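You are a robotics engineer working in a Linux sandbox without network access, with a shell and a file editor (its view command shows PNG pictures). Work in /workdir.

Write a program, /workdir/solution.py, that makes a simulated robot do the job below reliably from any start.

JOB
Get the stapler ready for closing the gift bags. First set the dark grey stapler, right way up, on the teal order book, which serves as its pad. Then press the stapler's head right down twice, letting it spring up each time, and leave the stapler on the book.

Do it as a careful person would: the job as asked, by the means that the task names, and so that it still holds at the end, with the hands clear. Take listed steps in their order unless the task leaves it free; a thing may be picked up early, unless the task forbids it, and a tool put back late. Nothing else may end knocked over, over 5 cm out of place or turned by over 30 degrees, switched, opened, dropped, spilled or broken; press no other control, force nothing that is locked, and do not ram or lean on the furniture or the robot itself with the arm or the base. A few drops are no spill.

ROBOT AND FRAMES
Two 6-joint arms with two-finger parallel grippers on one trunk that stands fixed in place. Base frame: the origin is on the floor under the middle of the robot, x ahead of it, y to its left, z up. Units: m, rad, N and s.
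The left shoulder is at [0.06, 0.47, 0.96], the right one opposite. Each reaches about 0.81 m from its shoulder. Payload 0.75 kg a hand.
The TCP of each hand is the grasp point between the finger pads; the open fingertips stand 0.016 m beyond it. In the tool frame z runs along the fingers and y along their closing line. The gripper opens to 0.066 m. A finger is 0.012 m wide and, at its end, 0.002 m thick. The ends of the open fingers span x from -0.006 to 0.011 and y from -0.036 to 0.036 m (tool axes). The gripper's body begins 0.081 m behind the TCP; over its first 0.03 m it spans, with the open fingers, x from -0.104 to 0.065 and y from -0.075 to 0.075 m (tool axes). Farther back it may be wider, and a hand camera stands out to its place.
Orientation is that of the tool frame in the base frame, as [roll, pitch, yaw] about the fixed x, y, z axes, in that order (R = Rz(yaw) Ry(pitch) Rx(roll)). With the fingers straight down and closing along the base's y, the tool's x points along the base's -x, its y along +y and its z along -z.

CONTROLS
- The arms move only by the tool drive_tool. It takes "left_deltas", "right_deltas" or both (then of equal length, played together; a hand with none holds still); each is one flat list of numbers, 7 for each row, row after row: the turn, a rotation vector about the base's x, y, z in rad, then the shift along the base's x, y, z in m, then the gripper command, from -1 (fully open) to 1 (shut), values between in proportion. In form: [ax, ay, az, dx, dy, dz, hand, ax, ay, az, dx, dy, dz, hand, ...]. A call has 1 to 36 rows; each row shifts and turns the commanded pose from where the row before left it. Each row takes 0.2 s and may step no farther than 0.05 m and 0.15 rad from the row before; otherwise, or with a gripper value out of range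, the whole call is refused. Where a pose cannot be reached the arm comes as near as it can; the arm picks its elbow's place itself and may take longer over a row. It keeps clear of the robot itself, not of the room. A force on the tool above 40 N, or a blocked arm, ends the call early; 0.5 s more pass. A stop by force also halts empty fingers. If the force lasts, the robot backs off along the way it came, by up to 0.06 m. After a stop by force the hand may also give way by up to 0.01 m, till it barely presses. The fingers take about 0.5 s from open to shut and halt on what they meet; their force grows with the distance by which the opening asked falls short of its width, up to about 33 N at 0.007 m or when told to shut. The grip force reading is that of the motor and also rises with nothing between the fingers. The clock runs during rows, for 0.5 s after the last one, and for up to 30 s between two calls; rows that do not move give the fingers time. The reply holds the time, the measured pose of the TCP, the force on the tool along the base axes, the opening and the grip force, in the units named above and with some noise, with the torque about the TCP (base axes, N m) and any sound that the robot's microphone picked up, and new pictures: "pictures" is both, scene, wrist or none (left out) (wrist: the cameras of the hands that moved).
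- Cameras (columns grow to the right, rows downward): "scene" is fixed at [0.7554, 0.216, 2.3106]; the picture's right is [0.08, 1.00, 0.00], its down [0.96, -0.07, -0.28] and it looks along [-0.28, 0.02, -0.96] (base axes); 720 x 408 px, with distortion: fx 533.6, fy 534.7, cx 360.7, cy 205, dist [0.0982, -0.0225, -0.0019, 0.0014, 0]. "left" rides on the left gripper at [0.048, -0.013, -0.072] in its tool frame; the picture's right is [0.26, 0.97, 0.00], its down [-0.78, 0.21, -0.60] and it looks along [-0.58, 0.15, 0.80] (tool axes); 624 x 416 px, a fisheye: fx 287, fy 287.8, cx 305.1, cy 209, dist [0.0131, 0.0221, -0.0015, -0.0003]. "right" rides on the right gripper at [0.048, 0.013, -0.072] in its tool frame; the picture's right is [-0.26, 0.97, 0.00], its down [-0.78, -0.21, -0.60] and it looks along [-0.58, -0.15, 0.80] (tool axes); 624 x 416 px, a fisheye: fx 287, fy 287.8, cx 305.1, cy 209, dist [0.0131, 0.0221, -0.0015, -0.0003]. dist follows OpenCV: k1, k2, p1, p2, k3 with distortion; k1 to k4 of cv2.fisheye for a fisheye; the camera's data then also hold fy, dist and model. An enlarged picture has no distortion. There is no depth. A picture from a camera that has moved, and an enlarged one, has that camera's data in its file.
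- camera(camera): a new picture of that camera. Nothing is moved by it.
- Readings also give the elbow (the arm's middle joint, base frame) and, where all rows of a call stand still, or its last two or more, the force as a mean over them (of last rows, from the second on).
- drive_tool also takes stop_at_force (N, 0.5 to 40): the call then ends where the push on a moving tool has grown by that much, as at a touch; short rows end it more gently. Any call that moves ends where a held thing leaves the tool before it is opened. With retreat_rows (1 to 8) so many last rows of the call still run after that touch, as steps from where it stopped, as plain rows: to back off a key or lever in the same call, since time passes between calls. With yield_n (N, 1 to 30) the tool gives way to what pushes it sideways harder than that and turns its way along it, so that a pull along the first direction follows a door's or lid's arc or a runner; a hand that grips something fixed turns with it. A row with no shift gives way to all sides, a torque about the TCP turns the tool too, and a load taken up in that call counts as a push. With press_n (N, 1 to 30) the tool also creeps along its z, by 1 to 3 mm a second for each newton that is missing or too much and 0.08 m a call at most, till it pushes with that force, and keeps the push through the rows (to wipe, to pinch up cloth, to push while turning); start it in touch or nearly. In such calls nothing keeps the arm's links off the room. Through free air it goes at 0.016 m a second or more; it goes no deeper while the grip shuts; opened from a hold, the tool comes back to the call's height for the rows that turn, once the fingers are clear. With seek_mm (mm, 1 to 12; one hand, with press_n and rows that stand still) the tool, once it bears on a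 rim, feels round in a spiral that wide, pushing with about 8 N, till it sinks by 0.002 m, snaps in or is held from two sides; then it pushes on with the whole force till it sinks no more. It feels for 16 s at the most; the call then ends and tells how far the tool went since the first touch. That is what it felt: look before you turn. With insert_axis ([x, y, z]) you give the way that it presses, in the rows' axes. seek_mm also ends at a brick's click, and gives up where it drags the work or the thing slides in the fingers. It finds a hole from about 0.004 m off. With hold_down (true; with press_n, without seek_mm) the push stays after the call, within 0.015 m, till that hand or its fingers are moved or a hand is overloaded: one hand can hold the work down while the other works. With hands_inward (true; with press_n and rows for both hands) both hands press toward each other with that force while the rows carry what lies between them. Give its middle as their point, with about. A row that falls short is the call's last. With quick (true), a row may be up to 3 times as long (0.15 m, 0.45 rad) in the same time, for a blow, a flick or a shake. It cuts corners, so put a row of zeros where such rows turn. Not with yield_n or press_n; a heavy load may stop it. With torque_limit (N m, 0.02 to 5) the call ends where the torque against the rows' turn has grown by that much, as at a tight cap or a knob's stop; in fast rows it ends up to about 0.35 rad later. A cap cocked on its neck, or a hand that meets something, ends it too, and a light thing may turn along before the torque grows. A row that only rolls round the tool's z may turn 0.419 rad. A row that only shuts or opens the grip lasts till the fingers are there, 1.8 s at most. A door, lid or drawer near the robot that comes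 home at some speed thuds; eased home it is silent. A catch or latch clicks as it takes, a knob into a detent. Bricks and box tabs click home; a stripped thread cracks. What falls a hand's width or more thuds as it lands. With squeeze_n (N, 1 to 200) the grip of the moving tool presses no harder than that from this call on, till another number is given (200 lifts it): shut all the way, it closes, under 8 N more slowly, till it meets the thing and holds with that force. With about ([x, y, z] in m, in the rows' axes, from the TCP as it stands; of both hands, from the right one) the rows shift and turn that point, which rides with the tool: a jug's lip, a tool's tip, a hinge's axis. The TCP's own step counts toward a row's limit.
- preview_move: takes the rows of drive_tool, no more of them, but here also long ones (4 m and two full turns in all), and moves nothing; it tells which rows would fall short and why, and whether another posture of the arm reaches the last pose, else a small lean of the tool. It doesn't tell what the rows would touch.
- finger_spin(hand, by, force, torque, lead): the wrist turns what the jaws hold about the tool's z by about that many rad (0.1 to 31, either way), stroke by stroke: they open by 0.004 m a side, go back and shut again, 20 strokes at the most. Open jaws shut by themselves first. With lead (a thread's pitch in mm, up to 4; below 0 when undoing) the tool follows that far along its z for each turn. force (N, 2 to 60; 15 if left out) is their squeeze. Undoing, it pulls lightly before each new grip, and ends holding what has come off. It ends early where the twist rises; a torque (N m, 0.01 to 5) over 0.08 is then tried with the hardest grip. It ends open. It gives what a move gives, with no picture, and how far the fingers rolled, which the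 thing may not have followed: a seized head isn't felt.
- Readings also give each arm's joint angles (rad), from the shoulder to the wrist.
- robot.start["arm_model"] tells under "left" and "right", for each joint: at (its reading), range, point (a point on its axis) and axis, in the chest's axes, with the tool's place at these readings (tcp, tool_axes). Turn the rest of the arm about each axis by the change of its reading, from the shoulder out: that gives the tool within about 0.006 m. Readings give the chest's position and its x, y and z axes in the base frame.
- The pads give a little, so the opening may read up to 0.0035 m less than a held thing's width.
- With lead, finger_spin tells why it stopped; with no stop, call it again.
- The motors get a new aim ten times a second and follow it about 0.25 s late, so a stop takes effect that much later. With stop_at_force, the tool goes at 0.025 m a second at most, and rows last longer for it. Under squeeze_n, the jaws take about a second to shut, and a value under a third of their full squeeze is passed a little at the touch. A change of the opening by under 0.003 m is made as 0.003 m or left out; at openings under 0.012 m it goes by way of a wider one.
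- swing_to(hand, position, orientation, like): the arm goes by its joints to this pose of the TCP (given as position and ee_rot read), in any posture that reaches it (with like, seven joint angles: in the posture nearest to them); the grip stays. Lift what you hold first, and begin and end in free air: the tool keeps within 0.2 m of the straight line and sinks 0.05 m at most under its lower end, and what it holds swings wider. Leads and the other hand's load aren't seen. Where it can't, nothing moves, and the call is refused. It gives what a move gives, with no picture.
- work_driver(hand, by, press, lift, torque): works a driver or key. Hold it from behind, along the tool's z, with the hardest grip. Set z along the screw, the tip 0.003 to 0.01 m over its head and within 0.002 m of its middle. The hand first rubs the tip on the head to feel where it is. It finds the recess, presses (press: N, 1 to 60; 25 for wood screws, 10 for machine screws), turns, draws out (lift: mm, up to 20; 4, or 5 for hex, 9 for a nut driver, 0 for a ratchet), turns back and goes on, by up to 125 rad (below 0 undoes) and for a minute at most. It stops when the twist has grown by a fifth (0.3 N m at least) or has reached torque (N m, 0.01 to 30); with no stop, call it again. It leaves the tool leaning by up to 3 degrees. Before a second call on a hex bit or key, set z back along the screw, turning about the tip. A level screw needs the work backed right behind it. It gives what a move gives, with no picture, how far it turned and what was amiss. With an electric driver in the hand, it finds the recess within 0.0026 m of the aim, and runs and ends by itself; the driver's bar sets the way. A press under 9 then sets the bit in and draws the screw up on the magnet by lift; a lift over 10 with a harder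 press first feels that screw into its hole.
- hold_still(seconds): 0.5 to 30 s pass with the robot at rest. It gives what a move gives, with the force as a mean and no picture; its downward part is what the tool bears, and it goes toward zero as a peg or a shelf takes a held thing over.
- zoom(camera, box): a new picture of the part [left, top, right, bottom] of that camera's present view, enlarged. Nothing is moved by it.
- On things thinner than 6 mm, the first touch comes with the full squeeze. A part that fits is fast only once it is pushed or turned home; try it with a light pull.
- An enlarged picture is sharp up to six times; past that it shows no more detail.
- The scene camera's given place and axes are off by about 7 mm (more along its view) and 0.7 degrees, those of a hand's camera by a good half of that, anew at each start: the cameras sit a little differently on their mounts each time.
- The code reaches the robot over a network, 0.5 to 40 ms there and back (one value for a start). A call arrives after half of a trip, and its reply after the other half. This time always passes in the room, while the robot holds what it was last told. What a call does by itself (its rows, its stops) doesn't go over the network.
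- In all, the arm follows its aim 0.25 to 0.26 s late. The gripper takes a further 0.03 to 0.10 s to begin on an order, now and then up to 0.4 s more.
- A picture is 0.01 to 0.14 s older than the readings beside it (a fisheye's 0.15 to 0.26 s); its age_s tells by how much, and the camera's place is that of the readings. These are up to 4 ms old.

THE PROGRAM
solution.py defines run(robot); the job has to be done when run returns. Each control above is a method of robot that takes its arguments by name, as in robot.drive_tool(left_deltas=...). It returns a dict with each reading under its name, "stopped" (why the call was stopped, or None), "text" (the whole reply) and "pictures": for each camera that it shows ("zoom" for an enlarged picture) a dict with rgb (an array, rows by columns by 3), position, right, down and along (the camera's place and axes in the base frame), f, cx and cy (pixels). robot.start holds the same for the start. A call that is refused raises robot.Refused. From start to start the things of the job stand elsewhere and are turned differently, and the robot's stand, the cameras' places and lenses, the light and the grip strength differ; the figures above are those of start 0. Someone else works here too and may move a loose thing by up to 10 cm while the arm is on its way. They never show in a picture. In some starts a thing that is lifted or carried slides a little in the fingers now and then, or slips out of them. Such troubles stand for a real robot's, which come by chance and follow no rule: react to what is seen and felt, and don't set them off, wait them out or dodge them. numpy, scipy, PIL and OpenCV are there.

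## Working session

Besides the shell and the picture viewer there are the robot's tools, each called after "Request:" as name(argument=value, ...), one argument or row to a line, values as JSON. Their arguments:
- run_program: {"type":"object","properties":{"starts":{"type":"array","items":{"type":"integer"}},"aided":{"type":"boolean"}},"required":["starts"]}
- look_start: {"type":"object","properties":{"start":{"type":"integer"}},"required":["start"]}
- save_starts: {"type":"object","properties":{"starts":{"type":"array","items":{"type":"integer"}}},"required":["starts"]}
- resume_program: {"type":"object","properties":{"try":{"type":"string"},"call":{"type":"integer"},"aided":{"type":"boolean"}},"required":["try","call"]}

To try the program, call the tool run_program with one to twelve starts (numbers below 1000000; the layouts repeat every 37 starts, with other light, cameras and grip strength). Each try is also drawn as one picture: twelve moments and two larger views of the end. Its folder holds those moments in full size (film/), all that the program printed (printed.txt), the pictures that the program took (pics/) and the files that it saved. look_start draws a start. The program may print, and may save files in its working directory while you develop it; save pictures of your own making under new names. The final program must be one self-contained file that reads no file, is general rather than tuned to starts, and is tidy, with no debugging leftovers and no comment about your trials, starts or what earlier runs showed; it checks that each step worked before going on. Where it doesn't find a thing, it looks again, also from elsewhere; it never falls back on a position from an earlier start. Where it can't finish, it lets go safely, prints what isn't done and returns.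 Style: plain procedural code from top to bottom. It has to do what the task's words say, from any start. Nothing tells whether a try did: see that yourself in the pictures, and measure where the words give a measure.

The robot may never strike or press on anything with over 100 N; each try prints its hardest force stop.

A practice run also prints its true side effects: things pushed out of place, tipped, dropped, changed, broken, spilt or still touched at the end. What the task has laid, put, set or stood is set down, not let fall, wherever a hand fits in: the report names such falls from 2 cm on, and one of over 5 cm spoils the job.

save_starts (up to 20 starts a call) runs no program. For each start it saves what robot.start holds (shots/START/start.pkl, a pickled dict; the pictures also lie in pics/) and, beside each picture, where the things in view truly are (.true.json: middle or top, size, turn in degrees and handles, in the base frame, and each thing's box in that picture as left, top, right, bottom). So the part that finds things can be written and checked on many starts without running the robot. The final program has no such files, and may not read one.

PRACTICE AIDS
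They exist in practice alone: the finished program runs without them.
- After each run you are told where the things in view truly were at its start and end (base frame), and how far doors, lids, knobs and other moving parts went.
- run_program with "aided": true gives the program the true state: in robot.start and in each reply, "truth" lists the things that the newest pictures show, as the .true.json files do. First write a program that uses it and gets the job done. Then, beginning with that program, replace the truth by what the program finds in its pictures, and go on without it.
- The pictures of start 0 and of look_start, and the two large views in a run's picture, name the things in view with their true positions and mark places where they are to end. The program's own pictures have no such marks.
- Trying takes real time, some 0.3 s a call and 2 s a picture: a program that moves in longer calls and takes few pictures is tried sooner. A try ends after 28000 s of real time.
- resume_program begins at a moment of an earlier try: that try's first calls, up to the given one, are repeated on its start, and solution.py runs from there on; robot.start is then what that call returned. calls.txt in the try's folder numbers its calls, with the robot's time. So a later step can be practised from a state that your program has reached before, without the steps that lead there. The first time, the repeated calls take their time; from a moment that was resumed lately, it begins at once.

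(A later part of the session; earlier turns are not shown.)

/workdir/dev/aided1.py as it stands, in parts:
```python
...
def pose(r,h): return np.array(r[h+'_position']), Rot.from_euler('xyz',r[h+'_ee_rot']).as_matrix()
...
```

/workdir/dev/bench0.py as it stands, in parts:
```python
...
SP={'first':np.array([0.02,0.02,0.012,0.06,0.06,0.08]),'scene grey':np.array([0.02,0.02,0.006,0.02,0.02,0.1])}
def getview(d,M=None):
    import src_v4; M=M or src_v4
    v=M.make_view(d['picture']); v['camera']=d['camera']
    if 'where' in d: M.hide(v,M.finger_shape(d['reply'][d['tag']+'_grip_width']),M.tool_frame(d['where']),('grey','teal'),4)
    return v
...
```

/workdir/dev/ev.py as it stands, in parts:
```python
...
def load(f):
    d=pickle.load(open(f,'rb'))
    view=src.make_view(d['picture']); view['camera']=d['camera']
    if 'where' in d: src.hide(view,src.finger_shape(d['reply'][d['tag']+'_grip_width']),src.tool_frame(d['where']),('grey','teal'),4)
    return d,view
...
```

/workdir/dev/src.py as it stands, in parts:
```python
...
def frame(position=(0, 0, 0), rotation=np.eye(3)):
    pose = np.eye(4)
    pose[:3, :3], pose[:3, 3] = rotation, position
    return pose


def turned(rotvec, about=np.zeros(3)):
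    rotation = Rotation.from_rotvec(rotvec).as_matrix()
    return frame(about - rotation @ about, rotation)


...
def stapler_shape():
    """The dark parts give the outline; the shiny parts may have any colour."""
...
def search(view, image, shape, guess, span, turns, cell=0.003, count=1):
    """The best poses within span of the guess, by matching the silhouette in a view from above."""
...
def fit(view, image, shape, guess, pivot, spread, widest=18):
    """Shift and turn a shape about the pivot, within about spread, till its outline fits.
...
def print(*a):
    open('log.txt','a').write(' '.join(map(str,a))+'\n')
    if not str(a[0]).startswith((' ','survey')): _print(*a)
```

```bash
cd /workdir; sed -n 420,900p dev/src.py
```

```text
            return
        error = aim - reading(rig, hand)
        if np.abs(error[:3]).max() < tolerance and np.abs(error[3:]).max() < 0.03:
            return


def set_grip(rig, hand, grip):
    rig["grip"][hand] = grip
    drive(rig, hand, rig["command"][hand], pause=4)


def back_off(rig, hand):
    """Draw the hand back along its fingers and up, clear of everything on the counter."""
    q = where(rig, hand)
    if q[2] < COUNTER + 0.11:
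        q[:3] += np.array([0, 0, 0.015]) - 0.05 * finger_axis(q)
        settle(rig, hand, q, tolerance=0.008, tries=3, limit=EASY_STRETCH + 0.01)
        q[2] = max(q[2], COUNTER + 0.13)
        travel(rig, hand, pulled_in(rig, hand, q, EASY_STRETCH))


def park(rig, hand):
    """Put the open hand beside the work, where it hides nothing from the scene camera."""
    back_off(rig, hand)
    rig["grip"][hand], rig["bias"][hand] = OPEN, np.zeros(6)
    x, y, _ = rig["shoulder"][hand]
    spot = np.array([x + 0.21, y + np.sign(y) * 0.04, COUNTER + 0.21, 0, 0, 0])
    if np.abs(reading(rig, hand) - spot).max() > 0.04:
        travel(rig, hand, spot)


# ---------------------------------------------------------------- looking

def find_mount(rig, hand, picture):
    """Measure where the hand camera sits from the open fingertips that it sees."""
    view = make_view(picture)
    tool = tool_frame(reading(rig, hand))
    fingers = finger_shape(rig["reply"][hand + "_grip_width"])
    spread = np.array([0.005, 0.005, 0.005, 0.001, 0.001, 0.001])
    seen = fit(view, "grey", fingers, tool, tool[:3, 3], spread, 30)
    if seen.share > rig["mount_share"][hand]:
        rig["mount"][hand] = np.linalg.inv(seen.pose if seen.share > 0.6 else tool) @ view["camera"]
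        rig["mount_share"][hand] = seen.share


def hand_view(rig, hand):
    """A new picture from the hand camera, placed at the hand's true pose, without the fingers."""
    rig["reply"] = rig["robot"].hold_still(seconds=0.5)
    reply = rig["robot"].camera(camera=hand)
    picture = reply["pictures"][hand]
    if rig["grip"][hand] == OPEN and rig["mount_share"][hand] < 0.9:
        find_mount(rig, hand, picture)
    view, tool = make_view(picture), tool_frame(where(rig, hand))
    view["camera"] = tool @ rig["mount"][hand]
    hide(view, finger_shape(rig["reply"][hand + "_grip_width"]), tool, ("grey", "teal"), 4)
    dbg_keep(rig, hand, reply, view)  #DBG
    return view


def locate(view, image, shape, guess, pivot, spread, span):
    """Search within span of the guess, also a little higher and lower, and take the best fit."""
    turns = np.radians([-8, -4, 0, 4, 8])
    rough = search(view, image, shape, guess, span, turns, 0.002)[0]
    starts = [search(view, image, shape, frame((0, 0, rise * spread[2])) @ rough, 0.03, turns / 2, 0.002)[0]
              for rise in (0, -1.2, 1.2)]
    return min((fit(view, image, shape, start, pivot, spread) for start in starts), key=lambda seen: seen.misfit)


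def correct_hand(rig, hand, thing, seen):
    """Given where a thing is and where the hand camera saw it, say where the hand truly is."""
    believed = where(rig, hand)
    true = tool_vector(thing @ np.linalg.inv(seen) @ tool_frame(believed), believed[3])
    rig["bias"][hand] += true - believed


def first_sight(rig, hand, stapler):
    """Find the stapler from the hand, with either end as its nose. Returns its pose, or None."""
    view, spread = hand_view(rig, hand), np.array([0.02, 0.02, 0.012, 0.06, 0.06, 0.08])
    ways = [stapler, stapler @ turned((0, 0, np.pi))]
    fits = [locate(view, "grey", stapler_shape(), way, where(rig, hand)[:3], spread, 0.045) for way in ways]
    best = int(fits[1].misfit < fits[0].misfit - 0.03)
    dbg_fit(rig, "first", ways[best], fits[best], stapler_shape(), fits[1 - best].misfit - fits[best].misfit)  #DBG
    if fits[best].misfit > 1.05 or fits[best].count < 100:
        return None
    correct_hand(rig, hand, ways[best], fits[best].pose)
    return ways[best]


def still_there(rig, hand, view, stapler):
    """Whether the stapler is seen where it is expected; a clear sight refines the hand's pose."""
    spread = np.array([0.004, 0.004, 0.003, 0.015, 0.015, 0.03])
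    seen = fit(view, "grey", stapler_shape(), stapler, where(rig, hand)[:3], spread)
    dbg_fit(rig, "again", stapler, seen, stapler_shape())  #DBG
    shift = np.linalg.norm(seen.pose[:3, 3] - stapler[:3, 3])
    # Edges before a dark background go unconfirmed, so less is asked of a fit that stays in place.
    if seen.share < (0.35 if shift < 0.004 else 0.55) or seen.count < 30 or shift > 0.015:
        return False
    if seen.share > 0.7:
        correct_hand(rig, hand, stapler, seen.pose)
    return True


def close_view(rig, view, point):
    """An enlarged scene picture round a point."""
    picture = view["picture"]
    local = apply(np.linalg.inv(view["camera"]), point)
    centre, half = project(picture, local), 0.125 * picture["f"] / local[2]
    size = np.array(picture["rgb"].shape[1::-1])
    corner = np.clip(centre - half, 0, size - 2 * half)
    reply = rig["robot"].zoom(camera="scene", box=[int(x) for x in (*corner, *(corner + 2 * half))])
    zoomed = make_view(reply["pictures"]["zoom"])
    dbg_keep(rig, "zoom", reply, zoomed)  #DBG
    return zoomed


def find_thing(rig, view, image, shape, height, ends):
    """The level pose of a thing on the counter, or None. A hand camera is trusted only close by."""
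    by_hand = view["picture"].get("model") == "fisheye"
    middle, span = (apply(view["camera"], np.array([0, 0, 0.15])), 0.18) if by_hand else ((0.5, 0), 0.42)
    spread, turns = np.array([0.02, 0.02, 0.006, 0.02, 0.02, 0.1]), np.radians(np.arange(0, 180, 10))
    found, best = None, 0.8 if by_hand else 0.66
    for rough in search(view, image, shape, level(*middle[:2], height, 0), span, turns, 0.004, 3):
        near = view if by_hand else close_view(rig, view, rough[:3, 3])
        fits = [locate(near, image, shape, rough @ turned((0, 0, end)), rough[:3, 3], spread, 0.025)
                for end in ends]
        seen = min(fits, key=lambda result: result.misfit)
        dbg_fit(rig, "scene " + image, rough, seen, shape, max(f.misfit for f in fits) - seen.misfit)  #DBG
        if seen.share > best and seen.count > 130:
            found, best = level(*seen.pose[:2, 3], height, heading_of(seen.pose)), seen.share
        if best > 0.9:
            break
    return found


def book_margin(book, points):
    """How far inside the book's edges all the points lie; negative if some stick out."""
    return (BOOK_HALF - np.abs(apply(np.linalg.inv(book), points)[..., :2])).min()


def look_from(rig, hand, x, y):
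    """A view from the hand camera, held high over a point of the counter."""
    q = np.array([x, y, COUNTER + 0.17, 0, 0, 0])
    q[3] = bearing(rig, hand, q)
    travel(rig, hand, tilted_to_reach(rig, hand, q, np.arange(0, 0.7, 0.05), 0.0))
    view = hand_view(rig, hand)
    park(rig, hand)
    return view


def survey(rig):
    """Park both hands and find the stapler and the book: from above, failing that from the hands.

    Returns their poses, each None if it was not found, and the scene view.
    """
    for hand in HANDS:
        park(rig, hand)
    reply = rig["robot"].camera(camera="scene")
    scene = make_view(reply["pictures"]["scene"])
    dbg_keep(rig, "scene", reply, scene)  #DBG
    stapler = book = None
    for view in itertools.chain([scene], (look_from(rig, *lookout) for lookout in LOOKOUTS)):
        if DBG_NO_SCENE and view is scene: continue  #DBG
        if stapler is None:
            stapler = find_thing(rig, view, "grey", stapler_shape(), COUNTER + BOOK_THICK / 2, [0, np.pi])
        if stapler is not None:
            hide(view, stapler_shape(), stapler, ["teal"], 1)
        if book is None:
            book = find_thing(rig, view, "teal", book_shape(), COUNTER + BOOK_THICK, [0])
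        if stapler is not None and book is not None:
            stapler[2, 3] = COUNTER + BOOK_THICK * (book_margin(book, stapler[:3, 3]) > 0)
            break
    return stapler, book, scene


def free_spots(view, stapler):
    """Where (x, y, z, heading) the stapler could stand on bare counter, and how much room it has."""
    cell, centre = 0.004, np.array([0.48, 0.05, COUNTER])
    ground = floor_grid(centre, 0.32, cell)
    light = sample(view, "bare", apply(np.linalg.inv(view["camera"]), ground))
    local = np.abs(apply(np.linalg.inv(stapler), ground))
    bare = (np.nan_to_num(light) > 0.62) | ((local[..., 0] < 0.085) & (local[..., 1] < 0.04))
    bare = cv2.morphologyEx(bare.astype(np.uint8), cv2.MORPH_CLOSE, np.ones((3, 3)))
    room = cv2.distanceTransform(np.pad(bare, 1), cv2.DIST_L2, 5)[1:-1, 1:-1] * cell
    spots = np.array([(centre[0] + x, centre[1] + y, COUNTER, heading)
                      for x in np.arange(-0.2, 0.2, 0.0125) for y in np.arange(-0.2, 0.2, 0.0125)
                      for heading in np.radians(np.arange(0, 360, 15))])
    along = np.column_stack([np.cos(spots[:, 3]), np.sin(spots[:, 3])])
    spine = spots[:, None, :2] + along[:, None] * np.linspace(-0.06, 0.06, 5)[:, None]
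    index = np.round((spine - ground[0, 0, :2]) / cell).astype(int)
    room = room[index[..., 0], index[..., 1]].min(axis=1)
    return spots[room > 0.036], room[room > 0.036]


# ---------------------------------------------------------------- planning

def grasp_pose(spots, grasp):
    """Hand poses that hold the head of staplers at spots (x, y, z, heading).

    A grasp is (turn, lean, back): the hand's heading against the stapler's, its lean, and how far
    behind the stapler's middle, as the hand sees it, the fingers close.
    """
    turn, lean, back = grasp
    heading = spots[..., 3] + turn
    height = 0.034 - 0.13 * back * np.cos(turn)
    return np.stack([spots[..., 0] - back * np.cos(heading), spots[..., 1] - back * np.sin(heading),
                     spots[..., 2] + height, heading, lean + 0 * heading, 0 * heading], axis=-1)


def effort(rig, hand, spots, grasp, most_roll):
    """How awkward it is for a hand to hold the stapler in this way just over each spot."""
    q = grasp_pose(spots, grasp) + np.array([0, 0, 0.02, 0, 0, 0])
    twist = np.abs(wrap(q[..., 3] - bearing(rig, hand, q)))
    costs = []
    for roll in np.linspace(-most_roll, most_roll, 9):
        length = stretch(rig, hand, q + np.array([0, 0, 0, 0, 0, roll]))
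        costs.append(4 * abs(roll) + 10 * np.maximum(length - 0.55, 0) + 120 * np.maximum(length - EASY_STRETCH, 0))
    return np.min(costs, axis=0) + 10 * np.maximum(twist - 1.9, 0)


def plan_carry(rig, stapler, book, view):
    """The next carry as (hand, grasp, spot).

    Where no hand reaches both the stapler and the book with ease, the stapler goes first to a free
    spot on the counter from which it can be taken on.
    """
    start = np.array([*stapler[:3, 3], heading_of(stapler)])
    skews = np.array([0, -0.17, 0.17] * 2)
    goals = np.array([(*book[:3, 3], heading_of(book) + skew + np.pi * (i > 2)) for i, skew in enumerate(skews)])
    slants = [(0, 0), (10, 0), (20, 0), (28, 0), (35, 0), (35, 0.012), (41, 0.012), (41, 0.024), (47, 0.024), (47, 0.04)]
    ways = [(hand, (turn, np.radians(lean), back)) for hand in HANDS for turn in (0, np.pi) for lean, back in slants]
    hold = np.array([0.8 * lean ** 2 + 5 * max(lean - 0.6, 0) + 30 * back for _, (_, lean, back) in ways])
    pick = hold + [effort(rig, hand, start, grasp, 0.5) + 0.4 * rig["failed"].count((hand, grasp))
                   for hand, grasp in ways]
    thumbs = np.array([apply(level(*goal), THUMB_SPOT) for goal in goals])
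    far = np.min([np.linalg.norm(thumbs - rig["shoulder"][hand], axis=1) for hand in HANDS], axis=0)
    poor = 2 * np.abs(skews) + 25 * np.maximum(far - 0.56, 0)
    place = np.array([effort(rig, hand, goals, grasp, 0.0) + poor for hand, grasp in ways])
    direct = pick[:, None] + place
    way, goal = np.unravel_index(direct.argmin(), direct.shape)
    spots, room = free_spots(view, stapler)
    print("  plan direct %.2f" % direct.min(), ways[way], len(spots))  #DBG
    if len(spots):
        there = np.array([effort(rig, hand, spots, grasp, 0.0) for hand, grasp in ways])
        onward = (there + (hold + place.min(axis=1))[:, None]).min(axis=0)
        length = np.linalg.norm(spots[:, :2] - start[:2], axis=1) + 0.1 * np.abs(wrap(spots[:, 3] - start[3]))
        relay = pick[:, None] + there + onward + length + 25 * np.maximum(0.056 - room, 0) + 0.6
        print("  plan relay %.2f" % relay.min(), ways[relay.min(1).argmin()], spots[relay.min(0).argmin()])  #DBG
        if relay.min() < direct.min():
            way, spot = np.unravel_index(relay.argmin(), relay.shape)
            return *ways[way], spots[spot]
    return *ways[way], goals[goal]


# ---------------------------------------------------------------- picking up and setting down

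def holding(rig, hand):
    return 0.015 < rig["reply"][hand + "_grip_width"] < 0.045


def pick_up(rig, hand, grasp, stapler):
    """Close in on the stapler under the hand camera and grip it. Returns its pose, or None."""
    turn, lean, back = grasp
    leans = np.arange(lean, max(np.radians(39), lean + 0.05), 0.02)

    def approach(standoff, behind, above):
        q = grasp_pose(np.array([*stapler[:3, 3], heading_of(stapler)]), (turn, lean, back))
        q[3] = facing(rig, hand, q, q[3])
        q[:3] += [-behind * np.cos(q[3]), -behind * np.sin(q[3]), above]
        return tilted_to_reach(rig, hand, q, leans, 0.6, standoff, EASY_STRETCH + 0.006)

    travel(rig, hand, approach(0.085, 0.03, 0.015))
    seen = first_sight(rig, hand, stapler)
    if seen is None:
        return None
    turn += heading_of(seen) - heading_of(stapler)
    stapler = seen
    for index, stage in enumerate([(0.055, 0.012, 0.005), (0.027, 0, 0), (0, 0, 0), (0, 0, 0)]):
        settle(rig, hand, approach(*stage), tolerance=0.004 if index < 3 else 0.003, tries=3)
        if not still_there(rig, hand, hand_view(rig, hand), stapler):
            return None
        miss = np.abs(approach(0, 0, 0) - where(rig, hand))[:3].max()
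        if miss < 0.004:
            break
    print("  grasp err", np.round((where(rig, hand) - approach(0, 0, 0)) * [1e3, 1e3, 1e3, 57, 57, 57], 1), np.round(np.degrees(where(rig, hand)[3:])), "%.3f" % stretch(rig, hand, reading(rig, hand)))  #DBG
    if miss > 0.014:
        return None
    set_grip(rig, hand, SHUT)
    if not holding(rig, hand):
        set_grip(rig, hand, OPEN)
        return None
    return stapler


def see_held(rig, hand, held):
    """The stapler's pose in the tool frame as the picture shows it; the old one if it doesn't."""
    view = hand_view(rig, hand)
    tool = tool_frame(where(rig, hand))
    spread = np.array([0.003, 0.003, 0.004, 0.06, 0.06, 0.06])
    slides = np.array([0, 0.008, 0.016, 0.024])
    fits = [fit(view, "grey", stapler_shape(), frame((0, 0, -slide)) @ tool @ held, tool[:3, 3], spread, 24)
            for slide in slides]
    seen = fits[np.argmin([result.misfit for result in fits] + 8 * slides)]
    dbg_fit(rig, "held", tool @ held, seen, stapler_shape())  #DBG
    return np.linalg.inv(tool) @ seen.pose if seen.share > 0.7 and seen.count > 40 else held


def holding_pose(rig, hand, held, goal, height):
    """The hand pose that has the held stapler level over the goal, its foot at the given height."""
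    tool = frame((0, 0, height - goal[2, 3])) @ goal @ np.linalg.inv(held)
    q = tool_vector(tool, bearing(rig, hand, goal[:3, 3]))
    q[4] = np.clip(q[4], -0.3, 0.85)
    return tilted_to_reach(rig, hand, q, [], 0.2, limit=FULL_STRETCH - 0.008)


def carry(rig, hand, held, goal):
    """Lift the stapler and take it over the goal in short legs, watching how it sits in the fingers.

    Returns its last pose in the tool frame. Stops early if the stapler is lost.
    """
    arrivals = 0
    for _ in range(36):
        start, target = where(rig, hand), holding_pose(rig, hand, held, goal, COUNTER + CARRY_HEIGHT)
        legs = np.ceil(max(np.linalg.norm((target - start)[:2]) / 0.028, abs(target[3] - start[3]) / 0.25))
        low = COUNTER + CARRY_HEIGHT - (tool_frame(start) @ held)[2, 3]
        if low > 0.012:
            settle(rig, hand, start + np.array([0, 0, low, 0, 0, 0]), tolerance=0.006, limit=EASY_STRETCH + 0.008)
        elif legs > 1:
            leg = start + (target - start) / legs
            leg[2] = start[2] + low
            settle(rig, hand, leg, tries=1, limit=EASY_STRETCH + 0.006)
            if DBG_DROP and rig.get("onto") and not rig.get("dropped") and legs <= 2: rig["dropped"] = 1; set_grip(rig, hand, OPEN); set_grip(rig, hand, SHUT); print("  !! drop w", rig["reply"][hand + "_grip_width"])  #DBG
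        else:
            settle(rig, hand, target, tolerance=0.005, tries=3)
            arrivals += 1
        if arrivals == 2 or not holding(rig, hand):
            break
        held = see_held(rig, hand, held)
    return held


def lower(rig, hand, target):
    """Sink at the target until the hand stops following and the stapler bears on something."""
    for _ in range(24):
        before, command = where(rig, hand), rig["command"][hand].copy()
        command[:3] += [*np.clip(0.5 * (target - before)[:2], -0.002, 0.002), -0.005]
        went = drive(rig, hand, command)
        height = where(rig, hand)[2]
        print("    lower h %.1f" % (1e3 * (height - target[2])), rig["reply"][hand + "_contact_force"])  #DBG
        near = height < target[2] + 0.01
        bears = before[2] - height < 0.0028 and force(rig, hand)[2] > (11 if near else 18)
        if bears or (near and not went) or not holding(rig, hand):
            return


def move_stapler(rig, stapler, book, view):
    """One carry: onto the book, or to a spot from which the book can be reached."""
    hand, grasp, spot = plan_carry(rig, stapler, book, view)
    rig["onto"] = spot[2] > 0.925  #DBG
    stapler = pick_up(rig, hand, grasp, stapler)
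    if stapler is None:
        print("The stapler could not be taken where it had been seen; looking again.")
        rig["failed"].append((hand, grasp))
        return
    held = np.linalg.inv(tool_frame(where(rig, hand))) @ stapler
    held[1, 3] -= apply(held, np.array([0, 0, 0.034]))[1]
    goal = level(*spot)
    held = carry(rig, hand, held, goal)
    if holding(rig, hand):
        lower(rig, hand, holding_pose(rig, hand, held, goal, goal[2, 3]))
        hand_view(rig, hand); print("  placed", dbg_truth(rig), rig["reply"][hand + "_grip_width"])  #DBG
    if not holding(rig, hand):
        print("The stapler slipped from the fingers; looking for it.")
        hand_view(rig, hand); print("  slipped", dbg_truth(rig), rig["reply"][hand + "_grip_width"])  #DBG
        return
    drive(rig, hand, rig["command"][hand] + np.array([0, 0, 0.012, 0, 0, 0]))
    set_grip(rig, hand, OPEN)


# ---------------------------------------------------------------- pressing

def thumb_pose(rig, hand, stapler, standoff, behind, above):
    """The hand pose with the fingertips over the front of the head and the camera before the nose."""
    spot = apply(stapler, THUMB_SPOT + [behind, 0, above])
    outward = bearing(rig, hand, spot)
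    heading = outward + np.clip(wrap(heading_of(stapler) + np.pi - outward), -2.4, 2.4)
    for limit in PRESS_STRETCHES:
        q = tilted_to_reach(rig, hand, np.array([*spot, heading, 0, 0]), np.arange(-0.57, 0.67, 0.03), 0.66,
                            standoff + FINGERTIP[2], limit)
        if np.hypot(q[4], q[5]) < 0.56:
            break
    q[:3] -= FINGERTIP[0] * tool_frame(q)[:3, 0]
    return q


def push_down(rig, hand, stapler):
    """Push in steps until the head yields no more, then lift clear. True if it went right down."""
    top, start = rig["command"][hand].copy(), where(rig, hand)
    touch, sunk, give, went = None, 0.0, 1.0, True
    for _ in range(30):
        before, push = where(rig, hand), np.linalg.norm(force(rig, hand))
        if not went or sunk > 0.026 or before[2] < start[2] - 0.055 or (touch is not None and push > FIRM):
            break
        # The fingertips follow the head's arc, which runs a little towards the nose.
        drift = before[:2] - start[:2] - 0.22 * sunk * stapler[:2, 0]
        depth = np.clip((FIRM + 1 - push) / 1000, 0.002, 0.007)
        aside = np.clip(-0.6 * drift, -0.003, 0.003) * (force(rig, hand)[2] < 28)
        step = np.array([*aside, -depth, 0, 0, 0])
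        went = drive(rig, hand, rig["command"][hand] + step, step=0.002 if push > 30 else 0.01)
        if went and (touch is not None or force(rig, hand)[2] > 11):
            height = where(rig, hand)[2]
            touch = height if touch is None else touch
            sunk, give = touch - height, (before[2] - height) / depth
        rig["truth"] = rig["robot"].camera(camera=hand).get("truth") if force(rig, hand)[2] > 27 and rig["truth"] is not None or force(rig, hand)[2] > 27 and "truth" in rig["robot"].start else None  #DBG
        print("    push", np.round((where(rig, hand) - start) * [1e3, 1e3, 1e3, 57, 57, 57], 1), "step", np.round(1e3 * step[:3], 1), force(rig, hand).tolist(), dbg_truth(rig))  #DBG
        if sunk > 0.012 and give < 0.1 and force(rig, hand)[2] > 30:
            break
    on_head = 0.008 < sunk <= 0.026 and before[2] >= start[2] - 0.055
    if on_head and went and give >= 0.1:
        # The head was still yielding at the limit of a slow push: one firm stroke takes it home.
        drive(rig, hand, rig["command"][hand] - np.array([0, 0, 0.024, 0, 0, 0]))
    print("  pressed sunk %.1f give %.2f went %s touch %.1f" % (1e3 * sunk, give, went, 1e3 * (start[2] - (touch or 0))))  #DBG
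    drive(rig, hand, top, step=0.012)
    drive(rig, hand, top + np.array([0, 0, 0.025, 0, 0, 0]), step=0.012)
    return on_head and (went or sunk > 0.012)


def ready_to_press(rig, hand, stapler, book):
    """Look from over the nose whether the stapler is in place, on the book, with its head up."""
    settle(rig, hand, thumb_pose(rig, hand, stapler, 0.0, 0, 0.03), tolerance=0.004, tries=5)
    set_grip(rig, hand, OPEN)
    view, spread = hand_view(rig, hand), np.array([0.015, 0.015, 0.002, 0.015, 0.015, 0.08])
    if not still_there(rig, hand, view, stapler):
        return False
    hide(view, stapler_shape(), stapler, ["teal"], 5)
    seen = locate(view, "teal", book_shape(), book, book[:3, 3], spread, 0.06)
    dbg_fit(rig, "book %.0f" % (1e3 * book_margin(seen.pose, apply(stapler, FOOT))), book, seen, book_shape())  #DBG
    return seen.share < 0.8 or seen.count < 150 or book_margin(seen.pose, apply(stapler, FOOT)) > -0.015


def press_head(rig, stapler, book, wanted):
    """Press the head up to the wanted number of times. Returns how many presses were confirmed."""
    spot = apply(stapler, THUMB_SPOT)
    hand = min(HANDS, key=lambda h: np.linalg.norm(spot - rig["shoulder"][h]))
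    for lookout in ((0.055, 0.02, 0.01), (0.065, 0.01, 0.015), (0.04, 0.005, 0.025), (0.08, 0.03, 0.01)):
        travel(rig, hand, thumb_pose(rig, hand, stapler, *lookout))
        seen = first_sight(rig, hand, stapler)
        if seen is stapler:
            break
        stapler = stapler if seen is None else seen
    else:
        print("The hand camera does not confirm where the head is; looking again.")
        return 0
    done = 0
    while ready_to_press(rig, hand, stapler, book) and done < wanted:
        set_grip(rig, hand, SHUT)
        settle(rig, hand, thumb_pose(rig, hand, stapler, 0.0, 0, 0.016), tolerance=0.002)
        print("  press pose", hand, np.round(np.degrees(where(rig, hand)[3:])), stretch(rig, hand, reading(rig, hand)))  #DBG
        if not push_down(rig, hand, stapler):
            print("The head was not felt to go right down; looking again.")
            break
        done += 1
    return done


# ---------------------------------------------------------------- the job

def run(robot):
    start = robot.start
    rig = {"robot": robot, "reply": start,
           "shoulder": {h: np.add(start["chest position"], start["arm_model"][h]["point"][1]) for h in HANDS},
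           "command": {h: np.zeros(6) for h in HANDS}, "grip": dict.fromkeys(HANDS, OPEN),
           "bias": {h: np.zeros(6) for h in HANDS}, "mount": {}, "mount_share": dict.fromkeys(HANDS, -1.0),
           "failed": []}
    for hand in HANDS:
        rig["command"][hand] = reading(rig, hand)
        find_mount(rig, hand, start["pictures"][hand])
    presses, on_book = 0, False
    for rounds_left in range(12, -1, -1):
        stapler, book, view = survey(rig)
        if stapler is None or book is None:
            print("The stapler and the book were not both found.")
```

```bash
cd /workdir; sed -n 900,939p dev/src.py; cat dev/build.py; cat dev/bench5.py; cat dev/b5r.py; nproc
```

```text
            print("The stapler and the book were not both found.")
            on_book = False
            continue
        margin = book_margin(book, apply(stapler, FOOT))
        on_book = margin > (0.003 if presses == 0 else -0.005)
        print("survey margin %.1f" % (1e3 * margin), dbg_truth(rig), rig["reply"]["time"])  #DBG
        if on_book and presses == 2:
            print("Done: the stapler stands on the book and its head was pressed twice.")
            return
        if rounds_left and on_book:
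            presses += press_head(rig, stapler, book, 2 - presses)
        elif rounds_left:
            move_stapler(rig, stapler, book, view)
    if not on_book:
        print("Not done: the stapler is not seen to stand on the book.")
    if presses < 2:
        print(f"Not done: the head was pressed right down {presses} of 2 times.")
#DBG_REST
def dbg_truth(rig):
    T={t['name']:t for t in rig.get('truth') or []}
    s,h,b=T.get('dark grey stapler'),T.get('stapler head'),T.get('teal order book')
    return '%s %s %s'%(s and (s['centre'],s['yaw'],s['tilt'],s['foot_top_z'][0]),h and h['now'],b and (b['centre'][:2],b['yaw'])) if T else ''
def dbg_keep(rig,tag,reply,view):
    rig['truth']=reply.get('truth'); rig['n']=rig.get('n',0)+1; rig['view']=view
    d=dict(tag=tag,picture=view['picture'],camera=view['camera'],truth=rig['truth'],reply={k:v for k,v in rig['reply'].items() if k!='pictures'})
    if tag in HANDS: d.update(where=where(rig,tag),bias=rig['bias'][tag].copy(),mount=rig['mount'][tag])
    rig['rec']=d
    pickle.dump(d,open('v%03d.pkl'%rig['n'],'wb'))
def dbg_fit(rig,tag,guess,res,shape,other=None):
    seen,share,count=res[:3]; E=np.linalg.inv(guess)@seen; view=rig['view']
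    print('  v%03d %-10s'%(rig['n'],tag),' '.join('%5.1f'%x for x in [*E[:3,3]*1000,*np.degrees(Rotation.from_matrix(E[:3,:3]).as_rotvec())]),'sh %.2f n %d'%(share,count),'' if other is None else 'o %.2f'%other,dbg_truth(rig) if tag in('held',) else '')
    rig['rec'].setdefault('fits',[]).append((tag,guess,seen,share,count)); pickle.dump(rig['rec'],open('v%03d.pkl'%rig['n'],'wb'))
def dbg_move(rig,hand):
    r=rig['reply']; extra=[l for l in r['text'].split('\n') if not l.startswith(('left_','right_','chest','time','stops so far')) and 'joints allow' not in l]
    if extra or r['stopped']: print('  !!',r['time'],extra,r['stopped'])
    open('moves.txt','a').write('%s %s cmd %s err %s F %s w %s str %.3f\n'%(r['time'],hand,np.round(rig['command'][hand],3),np.round((reading(rig,hand)-rig['command'][hand])*[1e3,1e3,1e3,57,57,57],1),r[hand+'_contact_force'],r[hand+'_grip_width'],stretch(rig,hand,reading(rig,hand))))
_print=print
def print(*a):
    open('log.txt','a').write(' '.join(map(str,a))+'\n')
    if not str(a[0]).startswith((' ','survey')): _print(*a)
import sys
s=open('dev/src.py').read()
if 'final' in sys.argv:
    s=s[:s.index('#DBG_REST')]
    s=''.join(l for l in s.splitlines(True) if '#DBG' not in l)
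open('solution.py','w').write(s)
compile(s,'solution.py','exec')
from bench0 import *
import src
B=[b for b in pickle.load(open('dev/bench.pkl','rb')) if b['tag']=='first' and not (b['f'].startswith('runs/020_start62') and int(b['f'][-7:-4])>33)]; sh=stapler_shape(); K=np.array([[0.058,0,0.054],[0,0,0.034]])
def one1(r):
    d=pickle.load(open(r['f'],'rb')); v=getview(d,src); out={}
    turns=np.radians([-8,-4,0,4,8]); sp=SP['first']
    s0=src.search(v,'grey',sh,r['guess'],0.045,turns,0.002)[0]
    s1=src.search(v,'grey',sh,s0,0.01,turns/2,0.002)[0]
    for dx in (0,-0.02,0.02): out['x%d'%(1e3*dx)]=tuple(src.fit(v,'grey',sh,s1@frame((dx,0,0)),r['pivot'],sp))
    for dz in (-0.014,0.014):
        s2=src.search(v,'grey',sh,frame((0,0,dz))@s0,0.03,turns/2,0.002)[0]
        out['z%d'%(1e3*dz)]=tuple(src.fit(v,'grey',sh,s2,r['pivot'],sp))
    g=s1.copy(); g[:3,3]+=g[:3,0]*(g[:3,0]@(r['guess'][:3,3]-g[:3,3]))
    out['g']=tuple(src.fit(v,'grey',sh,g,r['pivot'],sp))
    return out
if __name__=='__main__':
    with Pool(2) as p: R=p.map(one1,B,chunksize=4)
    pickle.dump((B,R),open('dev/bench5.pkl','wb'))
import pickle,numpy as np,sys
sys.path.insert(0,'dev')
import src
B,R=pickle.load(open('dev/bench5.pkl','rb'))
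K=np.array([[0.058,0,0.054],[0,0,0.034]])
for keys in (['x0'],['x0','g'],['x0','x-20','x20'],['x0','z-14','z14'],['x0','x-20','x20','z-14','z14']):
    bad=[]
    for b,o in zip(B,R):
        best=min(o.values(),key=lambda r:r[3]); a=min((o[k] for k in keys),key=lambda r:r[3])
        e=1e3*np.linalg.norm(src.apply(best[0],K)-src.apply(a[0],K),axis=1).max()
        if e>6 and a[3]>best[3]+0.1: bad.append('%s:%.0f'%(b['f'][5:-4].replace('start','').replace('/v','.'),e))
    print(keys,len(bad),' '.join(bad))
for b,o in zip(B,R):
    k=min(o,key=lambda k:o[k][3]); best=o[k]
    if best[3]>0.7: print(b['f'][5:-4],k,'%.2f sh %.2f n %d'%(best[3],best[1],best[2]))
2
```

```bash
cd /workdir; cat dev/bench3.py; cat dev/bench0.py; ls runs | tail -30; cat runs/021_start71/log.txt | head -80
```

```text
from bench0 import *
import src
B=pickle.load(open('dev/bench.pkl','rb')); sh=stapler_shape(); K=np.array([[0.058,0,0.054],[0,0,0.034]])
def one1(r):
    d=pickle.load(open(r['f'],'rb')); v=getview(d,src)
    return [tuple(src.locate(v,'grey',sh,r['guess']@turned((0,0,e)),r['pivot'],SP[r['tag']],0.045 if r['tag']=='first' else 0.025)) for e in (0,np.pi)]
if __name__=='__main__':
    with Pool(2) as p: R=p.map(one1,B,chunksize=4)
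    pickle.dump(R,open('dev/bench3.pkl','wb'))
    for b,(a,w) in zip(B,R):
        E=apply(np.linalg.inv(b['ref']),apply(a[0],K))-K; e=1e3*np.linalg.norm(E[:,:3 if b['tag']=='first' else 2],axis=1).max()
        if e>6 or a[1]<0.8 or w[3]-a[3]<0.05: print(b['f'][5:-4],b['tag'][:5],'err',np.round(1e3*E[0]),'sh %.2f mis %.2f tilt %.0f | wrong %.2f | ref %.2f t%.0f'%(a[1],a[3],np.degrees(np.arccos(min(1,a[0][2,2]))),w[3],b['score'],b['tilt']))
# reference poses for all saved views, by heavy multi-start
import os; os.environ['OMP_NUM_THREADS']='1'; os.environ['OPENBLAS_NUM_THREADS']='1'
import sys,glob,pickle,numpy as np,cv2
cv2.setNumThreads(1)
sys.path.insert(0,'dev')
from src_v4 import *
import builtins; print=builtins.print
from multiprocessing import Pool
SP={'first':np.array([0.02,0.02,0.012,0.06,0.06,0.08]),'scene grey':np.array([0.02,0.02,0.006,0.02,0.02,0.1])}
def getview(d,M=None):
    import src_v4; M=M or src_v4
    v=M.make_view(d['picture']); v['camera']=d['camera']
    if 'where' in d: M.hide(v,M.finger_shape(d['reply'][d['tag']+'_grip_width']),M.tool_frame(d['where']),('grey','teal'),4)
    return v
def one(f):
    d=pickle.load(open(f,'rb')); T={t['name']:t for t in d['truth'] or []}
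    if 'dark grey stapler' not in T: return None
    S=T['dark grey stapler']
    fs=[x for x in d.get('fits',[]) if x[0]=='first' or (x[0]=='scene grey' and d['tag']=='zoom')]
    if not fs: return None
    tag,g=fs[0][:2]; g=g.copy(); hd=np.radians(S['yaw']-90)
    if np.linalg.norm(g[:2,3]-S['centre'][:2])>0.06: return None
    if tag!='first': g[2,3]=COUNTER+BOOK_THICK/2
    if abs(wrap(heading_of(g)-hd))>1.6: g=g@turned((0,0,np.pi))
    if abs(wrap(heading_of(g)-hd))>0.35: return None
    v=getview(d); sh=stapler_shape(); piv=d['where'][:3] if tag=='first' else g[:3,3]; sp=SP[tag]
    st=search(v,'grey',sh,g,0.045,np.radians([-8,-4,0,4,8]),0.002)[0]
    rng=np.random.default_rng(0); R=[]
    for i in range(24):
        s0=st if i<2 else frame(rng.normal(size=3)*[0.003,0.003,0.005])@turned(rng.normal(size=3)*0.03,st[:3,3])@st@frame((rng.uniform(-.025,.025),0,0))
        seen,share,n=fit(v,'grey',sh,s0,piv,sp,(18,12,8,5,3) if i%2 else (8,6,4,3))
        tilt=np.degrees(np.arccos(min(1,seen[2,2])))
        R.append((misfit(v,'grey',sh,seen)+0.02*tilt,seen,share,n,tilt))
    R.sort(key=lambda r:r[0])
    return dict(f=f,tag=tag,guess=g,pivot=piv,ref=R[0][1],score=R[0][0],share=R[0][2],n=R[0][3],tilt=R[0][4])
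if __name__=='__main__':
    old=pickle.load(open('dev/bench.pkl','rb')) if os.path.exists('dev/bench.pkl') else []
    done={r['f'].split('/')[1] for r in old}
    fs=[f for f in sorted(glob.glob('runs/00[8]*/v*.pkl')+glob.glob('runs/0[1-9]*/v*.pkl')) if f.split('/')[1] not in done and not f.startswith('runs/013')]
    with Pool(2) as p: R=old+[r for r in p.map(one,fs,chunksize=8) if r]
    pickle.dump(R,open('dev/bench.pkl','wb'))
    for tag in SP:
        Q=[r for r in R if r['tag']==tag]; print(tag,len(Q),'tilt pct',np.round(np.percentile([r['tilt'] for r in Q],[50,90,100]),1),'dz',np.round(1e3*np.percentile([r['ref'][2,3]-r['guess'][2,3] for r in Q],[0,10,50,90,100])))
        for r in sorted(Q,key=lambda r:-r['score'])[:8]: print('  ',r['f'][5:-4],'%.2f sh %.2f n %d tilt %.0f'%(r['score'],r['share'],r['n'],r['tilt']))
018_start57
019_start46
019_start48
019_start72
020_start37
020_start53
020_start59
020_start61
020_start62
020_start63
020_start65
020_start67
020_start70
020_start71
020_start72
020_start73
021_start37
021_start46
021_start53
021_start60
021_start61
021_start62
021_start63
021_start65
021_start67
021_start70
021_start71
021_start72
022_start70
022_start72
  v002 scene grey  -0.1   6.9  -9.7   0.0  -0.0 -178.8 sh 0.99 n 238 o 0.55 
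  v003 scene teal  -1.4  -0.2  -1.8   0.4   0.9   0.2 sh 1.00 n 392 o 0.00 
survey margin -157.0 ([0.352, 0.162, 0.937], -59.0, 0, 0.92) -0.0 ([0.384, 0.004], 70.0) 6.3
  plan direct 0.16 ('left', (3.141592653589793, np.float64(0.3490658503988659), 0)) 1362
  plan relay 0.83 ('left', (0, np.float64(0.0), 0)) [0.3675     0.1875     0.92       3.92699082]
  v004 first       -3.8  -7.9  -2.1  -2.3   1.2  -1.9 sh 1.00 n 204 o 0.74 
  v005 again        1.9   0.1   1.6   0.2  -0.2   0.2 sh 0.99 n 166  
  v006 again        0.3   0.5   0.2   0.5   0.1  -0.1 sh 0.98 n 145  
  v007 again        4.4   0.9   1.8   0.1   0.1  -0.4 sh 0.99 n 107  
  grasp err [ 2.9  3.5 -3.2  0.3 -0.2  0.5] [31. 20.  1.] 0.452
  v008 held         1.0  -1.8   0.7  -0.8   0.1   0.1 sh 0.99 n 69  ([0.351, 0.164, 0.97], -59.0, 1, 0.952) -0.0 ([0.384, 0.004], 70.0)
  v009 held         0.6   0.0   0.2  -0.1  -0.0   0.1 sh 0.99 n 68  ([0.36, 0.127, 0.985], -71.0, 1, 0.967) -0.0 ([0.384, 0.004], 70.0)
  v010 held         0.0   0.0   0.3  -0.9  -0.3   0.1 sh 0.97 n 66  ([0.37, 0.085, 0.972], -84.0, 1, 0.953) -0.0 ([0.384, 0.004], 70.0)
  v011 held        -0.3   0.2  -0.1   0.7   0.3  -0.1 sh 0.97 n 67  ([0.378, 0.04, 0.972], -97.0, 2, 0.952) -0.0 ([0.384, 0.004], 70.0)
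  v012 held        -0.2   0.1   0.0  -0.7  -0.3  -0.1 sh 0.96 n 66  ([0.389, 0.0, 0.974], -110.0, 3, 0.953) -0.0 ([0.384, 0.004], 70.0)
    lower h 22.8 [5.1, -6.4, 5.6]
    lower h 14.9 [5.3, -8.7, 4.1]
    lower h 12.5 [3.9, -7.2, 4.7]
    lower h 6.9 [4.6, -7.3, 4.3]
    lower h 3.3 [3.3, -6.0, 4.2]
    lower h -0.6 [3.0, -6.7, 5.4]
    lower h -3.5 [4.1, -9.3, 9.0]
    lower h -3.7 [7.5, -14.2, 14.2]
  placed ([0.387, 0.0, 0.947], -110.0, 1, 0.929) 0.0 ([0.384, 0.004], 70.0) 0.0275
  v015 scene grey   2.2  -1.7   5.9  -0.9   0.3  -0.2 sh 0.99 n 238 o 0.48 
  v016 scene teal  -1.4   0.0  -3.0   0.1   0.7   0.2 sh 1.00 n 392 o 0.00 
survey margin 18.3 ([0.385, 0.003, 0.946], -110.0, 0, 0.929) -0.0 ([0.384, 0.004], 70.0) 52.8
  v017 first      -46.6   4.0  10.7   0.8  15.4  -2.6 sh 0.94 n 206 o 0.08 
  v018 first       27.8  -0.2 -27.4  -2.8 -13.7  -4.8 sh 0.99 n 183 o 0.65 
  v019 first      -30.6  15.7  14.3   4.4  13.0  -0.5 sh 0.89 n 196 o 0.20 
  v020 first       26.3   3.1 -16.4   1.0  -8.0  -4.3 sh 0.96 n 165 o 0.68 
The hand camera does not confirm where the head is; looking again.
  v022 scene grey   2.2  -1.6   5.6  -0.9   0.3  -0.2 sh 0.98 n 236 o 0.46 
  v023 scene teal  -1.4   0.0  -2.9   0.1   0.7   0.2 sh 1.00 n 392 o 0.00 
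survey margin 18.3 ([0.385, 0.003, 0.946], -110.0, 0, 0.929) -0.0 ([0.384, 0.004], 70.0) 103.2
  v024 first      -44.4   4.0   8.2   0.7  14.1  -2.8 sh 0.92 n 203 o 0.12 
  v025 first       24.4   0.4 -24.4  -2.7 -12.9  -4.3 sh 1.00 n 224 o 0.72 
  v026 first      -32.8  15.3  14.6   4.7  14.2  -0.3 sh 0.92 n 203 o 0.12 
  v027 first       18.2   0.8  -3.8   7.6  -7.3  -2.8 sh 0.96 n 141 o 0.63 
The hand camera does not confirm where the head is; looking again.
  v029 scene grey   2.2  -1.6   5.8  -0.8   0.3  -0.2 sh 0.99 n 237 o 0.46 
  v030 scene teal  -1.4   0.0  -2.9   0.1   0.7   0.2 sh 1.00 n 392 o 0.00 
survey margin 18.3 ([0.385, 0.003, 0.946], -110.0, 0, 0.929) -0.0 ([0.384, 0.004], 70.0) 154.2
  v031 first        6.2  -3.0  -6.4  -1.0  -2.9  -3.0 sh 0.98 n 198 o 0.03 
  v032 again        2.1   2.7  -1.2  -0.2  -0.7   0.1 sh 0.81 n 165  
  v032 book 17      1.5   0.6  -4.1  -1.5   1.9   0.5 sh 0.99 n 274  
  press pose left [-21.  24. -13.] 0.5005418488852396
    push [ 1.   0.2 -6.8  0.1 -0.1  0.1] step [-0. -0. -7.] [0.5, -3.3, 6.4] 
    push [  1.3   0.2 -14.   -0.   -0.1   0.1] step [-0.6 -0.1 -7. ] [2.9, -3.4, 7.0] 
    push [  1.6  -0.8 -17.7  -0.    0.3  -0.2] step [-0.8 -0.1 -7. ] [4.4, -7.0, 13.7] 
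    push [  1.5  -1.4 -22.   -0.    0.6  -0.5] step [-1.   0.5 -7. ] [5.9, -8.1, 16.5] 
    push [  0.6  -0.9 -24.3  -0.2   1.3  -1. ] step [-1.4  1.  -7. ] [7.8, -10.3, 17.9] 
    push [  0.   -0.8 -26.5  -0.4   1.8  -1.4] step [-1.2  0.8 -7. ] [7.7, -10.0, 20.0] 
    push [ -0.3  -0.7 -29.5  -0.4   2.3  -1.6] step [-1.1  0.9 -7. ] [7.6, -9.6, 22.0] 
    push [ -0.9  -0.3 -32.9  -0.5   2.7  -1.9] step [-1.3  1.  -7. ] [6.7, -8.0, 25.3] 
    push [ -0.9  -0.5 -34.   -0.7   3.3  -2.5] step [-1.3  0.9 -7. ] [4.7, -7.2, 30.9] ([0.387, 0.0, 0.946], -110.0, 0, 0.929) 8.0 ([0.384, 0.004], 70.0)
    push [ -0.7  -0.9 -34.2  -0.7   3.7  -2.8] step [-0.   0.  -5.9] [5.0, -8.0, 34.1] ([0.388, -0.001, 0.946], -110.0, 0, 0.929) 8.0 ([0.384, 0.004], 70.0)
  pressed sunk 16.5 give 0.03 went True touch 17.7
  v033 again        0.9   1.3   1.9  -0.2  -1.3   0.3 sh 0.82 n 158  
  v033 book 19     -0.9  -2.2  -3.3  -1.5   2.7   0.5 sh 0.99 n 278  
  press pose left [-20.  29.  -9.] 0.500993233732413
    push [-0.7  0.9 -5.8  0.2 -0.3 -0. ] step [-0. -0. -7.] [2.7, -2.0, 5.8] 
    push [ -0.4  -0.5 -13.3   0.1  -0.3  -0. ] step [ 0.4 -0.5 -7. ] [1.5, -2.2, 7.5] 
    push [ -0.1  -0.6 -18.4   0.2  -0.1  -0.2] step [ 0.2  0.3 -7. ] [2.9, -6.8, 10.7] 
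    push [  0.   -1.4 -22.6   0.    0.3  -0.5] step [ 0.1  0.4 -7. ] [2.9, -8.5, 14.9] 
    push [ -0.1  -1.7 -25.1  -0.1   0.7  -0.8] step [-0.   0.8 -7. ] [4.8, -9.2, 17.2] 
    push [ -0.3  -1.8 -27.2  -0.4   1.2  -1.2] step [-0.2  1.1 -7. ] [3.7, -7.3, 19.2] 
    push [ -0.6  -1.5 -29.8  -0.4   1.8  -1.6] step [-0.4  1.3 -7. ] [3.6, -9.3, 21.2] 
    push [ -0.8  -1.6 -33.1  -0.6   2.1  -1.8] step [-0.5  1.2 -7. ] [1.6, -7.9, 24.8] 
    push [ -1.2  -1.2 -35.6  -0.7   2.6  -2.1] step [-0.8  1.4 -7. ] [4.5, -9.3, 27.5] ([0.389, -0.002, 0.946], -110.0, 0, 0.929) 8.0 ([0.384, 0.004], 70.0)
    push [ -0.9  -1.3 -35.8  -1.    3.5  -2.7] step [-0.9  1.3 -7. ] [4.5, -10.6, 31.8] ([0.389, -0.002, 0.946], -110.0, 0, 0.929) 8.0 ([0.384, 0.004], 70.0)
  pressed sunk 13.2 give 0.03 went True touch 22.6
  v034 again        0.6  -1.5  -0.5  -1.3  -0.4   0.4 sh 0.88 n 163  
  v034 book 20     -1.6  -3.0  -5.6  -1.2   3.8   0.4 sh 0.99 n 286  
  v036 scene grey   1.8  -1.0   5.4  -0.7   0.3  -0.5 sh 0.99 n 238 o 0.58 
  v037 scene teal  -1.6   0.1  -2.9   0.1   0.7   0.2 sh 1.00 n 392 o 0.00 
survey margin 18.0 ([0.386, 0.002, 0.946], -110.0, 0, 0.929) -0.0 ([0.384, 0.004], 70.0) 211.0
Done: the stapler stands on the book and its head was pressed twice.
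```

```bash
cd /workdir; time python3 dev/bench0.py 2>&1 | tail -20
cat > dev/bench6.py <<'EOF'
from bench0 import *
import src
B=[b for b in pickle.load(open('dev/bench.pkl','rb')) if b['tag']=='first' and not (b['f'].startswith('runs/020_start62') and int(b['f'][-7:-4])>33)]
sh=src.stapler_shape()
def one1(r):
    d=pickle.load(open(r['f'],'rb')); v=getview(d,src); out=[]
    turns=np.radians([-8,-4,0,4,8]); sp=SP['first']
    for e in (0,np.pi):
        g=r['guess']@turned((0,0,e)); L=[]
        rough=src.search(v,'grey',sh,g,0.045,turns,0.002)[0]
        for rise in (0,-1.2,1.2):
            s=src.search(v,'grey',sh,frame((0,0,rise*sp[2]))@rough,0.03,turns/2,0.002)[0]
            f=src.fit(v,'grey',sh,s,r['pivot'],sp)
            D=f.pose@np.linalg.inv(s); rv=Rotation.from_matrix(D[:3,:3]).as_rotvec(); t=(D@np.linalg.inv(turned(rv,r['pivot'])))[:3,3]
            x=np.r_[t,rv]/sp
            L.append((f.pose,f.share,f.count,f.misfit-0.04*np.linalg.norm(x),x))
        out.append(L)
    return out
if __name__=='__main__':
    with Pool(2) as p: R=p.map(one1,B,chunksize=4)
    pickle.dump((B,R),open('dev/bench6.pkl','wb'))
EOF
time python3 dev/bench6.py
```

```text
first 256 tilt pct [ 3.5  6.9 14.8] dz [-43. -10.  -1.  10.  23.]
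   018_start46/v026 1.39 sh 0.69 n 113 tilt 5
   020_start62/v073 1.30 sh 0.73 n 171 tilt 13
   020_start62/v043 1.27 sh 0.65 n 93 tilt 3
   020_start62/v083 1.24 sh 0.73 n 156 tilt 11
   018_start37/v036 1.24 sh 0.81 n 186 tilt 15
   020_start62/v053 1.24 sh 0.76 n 164 tilt 12
   020_start62/v093 1.12 sh 0.76 n 142 tilt 10
   020_start71/v027 1.05 sh 0.76 n 102 tilt 5
scene grey 307 tilt pct [0.7 1.8 5.3] dz [-26. -13.   0.  14.  23.]
   020_start62/v106 1.57 sh 0.57 n 137 tilt 1
   020_start62/v026 1.57 sh 0.63 n 147 tilt 4
   020_start62/v116 1.57 sh 0.57 n 138 tilt 0
   020_start62/v046 1.57 sh 0.57 n 138 tilt 0
   020_start62/v096 1.57 sh 0.58 n 140 tilt 0
   020_start62/v056 1.57 sh 0.58 n 139 tilt 0
   020_start62/v036 1.57 sh 0.57 n 137 tilt 1
   020_start62/v076 1.57 sh 0.57 n 136 tilt 0
real	0m53.158s
user	1m42.028s
sys	0m2.358s

real	3m22.601s
user	6m6.888s
sys	0m32.805s
```

```bash
cd /workdir; cat > dev/b6r.py <<'EOF'
import pickle,numpy as np,sys
B,R=pickle.load(open('dev/bench6.pkl','rb'))
def ev(pen,name):
    M=[];right=[]
    for b,(A,W) in zip(B,R):
        a=min(f[3]+pen(f[4]) for f in A); w=min(f[3]+pen(f[4]) for f in W)
        M.append(w-a); right.append(a)
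    M=np.array(M); right=np.array(right); o=np.argsort(M)[:7]
    print(name,'margin pct',np.round(np.percentile(M,[0,1,5,25,50]),2),'right pct',np.round(np.percentile(right,[50,90,97,99,100]),2),'n>1.05',(right>1.05).sum())
    print('    ',' '.join('%s:%.2f/%.2f'%(B[i]['f'][5:-4].replace('start','').replace('/v','.'),M[i],right[i]) for i in o))
ev(lambda x:0.04*np.linalg.norm(x),'cur')
ev(lambda x:0.02*x@x,'q.02')
ev(lambda x:0.015*x@x,'q.015')
ev(lambda x:0.03*x@x,'q.03')
ev(lambda x:0.04*np.linalg.norm(x)+0.2*max(np.linalg.norm(x[3:5])-2.3,0),'hinge')
T=np.array([np.degrees(np.arccos(min(1,min(A,key=lambda f:f[3]+0.02*f[4]@f[4])[0][2,2]))) for A,W in R])
print(np.round(np.percentile(T,[50,90,97,99,100]),1))
for i in np.argsort(-T)[:10]: 
    f=min(R[i][0],key=lambda f:f[3]+0.02*f[4]@f[4]); print(B[i]['f'],round(T[i],1),round(f[3],2),np.round(f[4],1))
EOF
python3 dev/b6r.py
```

```text
cur margin pct [-0.2  -0.1   0.18  0.46  0.63] right pct [0.35 0.67 0.96 1.   1.06] n>1.05 1
     021_71.019:-0.20/1.06 021_71.024:-0.12/0.96 021_71.026:-0.12/0.96 021_71.017:-0.08/1.01 020_71.025:-0.06/0.98 020_71.027:-0.06/0.99 021_71.031:0.03/0.81
q.02 margin pct [0.03 0.08 0.21 0.53 0.81] right pct [0.34 0.71 0.96 1.   1.11] n>1.05 2
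     021_71.019:0.03/1.06 021_71.017:0.06/0.99 020_67.025:0.07/0.36 018_50.009:0.08/0.81 021_71.024:0.13/0.95 014_40.004:0.13/1.00 016_69.024:0.14/0.60
q.015 margin pct [-0.05  0.06  0.2   0.5   0.78] right pct [0.33 0.69 0.93 0.98 1.04] n>1.05 0
     021_71.019:-0.05/1.04 021_71.024:0.04/0.94 021_71.026:0.06/0.95 018_50.009:0.07/0.80 020_67.025:0.07/0.36 021_71.017:0.07/0.98 014_40.004:0.10/0.97
q.03 margin pct [0.05 0.12 0.22 0.57 0.9 ] right pct [0.36 0.75 1.01 1.07 1.47] n>1.05 4
     021_71.017:0.05/1.02 020_67.025:0.08/0.37 018_50.009:0.10/0.81 016_69.024:0.13/0.64 016_58.024:0.16/0.84 021_71.024:0.16/0.97 018_55.024:0.18/0.39
hinge margin pct [0.07 0.1  0.23 0.53 0.83] right pct [0.35 0.71 0.96 1.01 1.28] n>1.05 2
     021_71.017:0.07/1.01 018_50.009:0.07/0.82 020_67.025:0.07/0.38 021_71.019:0.13/1.06 016_69.024:0.15/0.59 014_40.004:0.16/0.99 021_71.024:0.18/0.96
[ 3.4  6.3  8.2 13.4 19.3]
runs/018_start37/v036.pkl 19.3 0.37 [ 1.1 -1.  -1.7  3.6  4.3 -0.2]
runs/021_start71/v018.pkl 13.9 0.39 [ 0.6 -0.9 -2.1  2.1  3.5 -1. ]
runs/020_start71/v026.pkl 13.6 0.38 [ 0.9 -0.9 -2.2  2.   3.4 -0.7]
runs/021_start71/v025.pkl 13.2 0.37 [ 1.  -1.  -2.   2.   3.3 -0.9]
runs/021_start71/v027.pkl 10.5 0.46 [ 0.8  0.4 -1.1 -1.2  2.8  0.3]
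runs/021_start63/v010.pkl 9.2 0.62 [ 0.8 -0.6  0.4  1.7  2.1 -0.4]
runs/020_start65/v029.pkl 8.8 0.68 [-0.   1.1  0.2 -2.6 -0.1 -0. ]
runs/016_start58/v024.pkl 8.2 0.58 [ 0.2 -1.   1.5  2.3  0.4 -0.1]
runs/021_start71/v020.pkl 8.1 0.55 [ 0.9 -0.5 -1.   0.6  2.3 -0.5]
runs/020_start65/v037.pkl 7.8 0.69 [ 0.1  0.9 -0.3 -2.3 -0.1  0. ]
```

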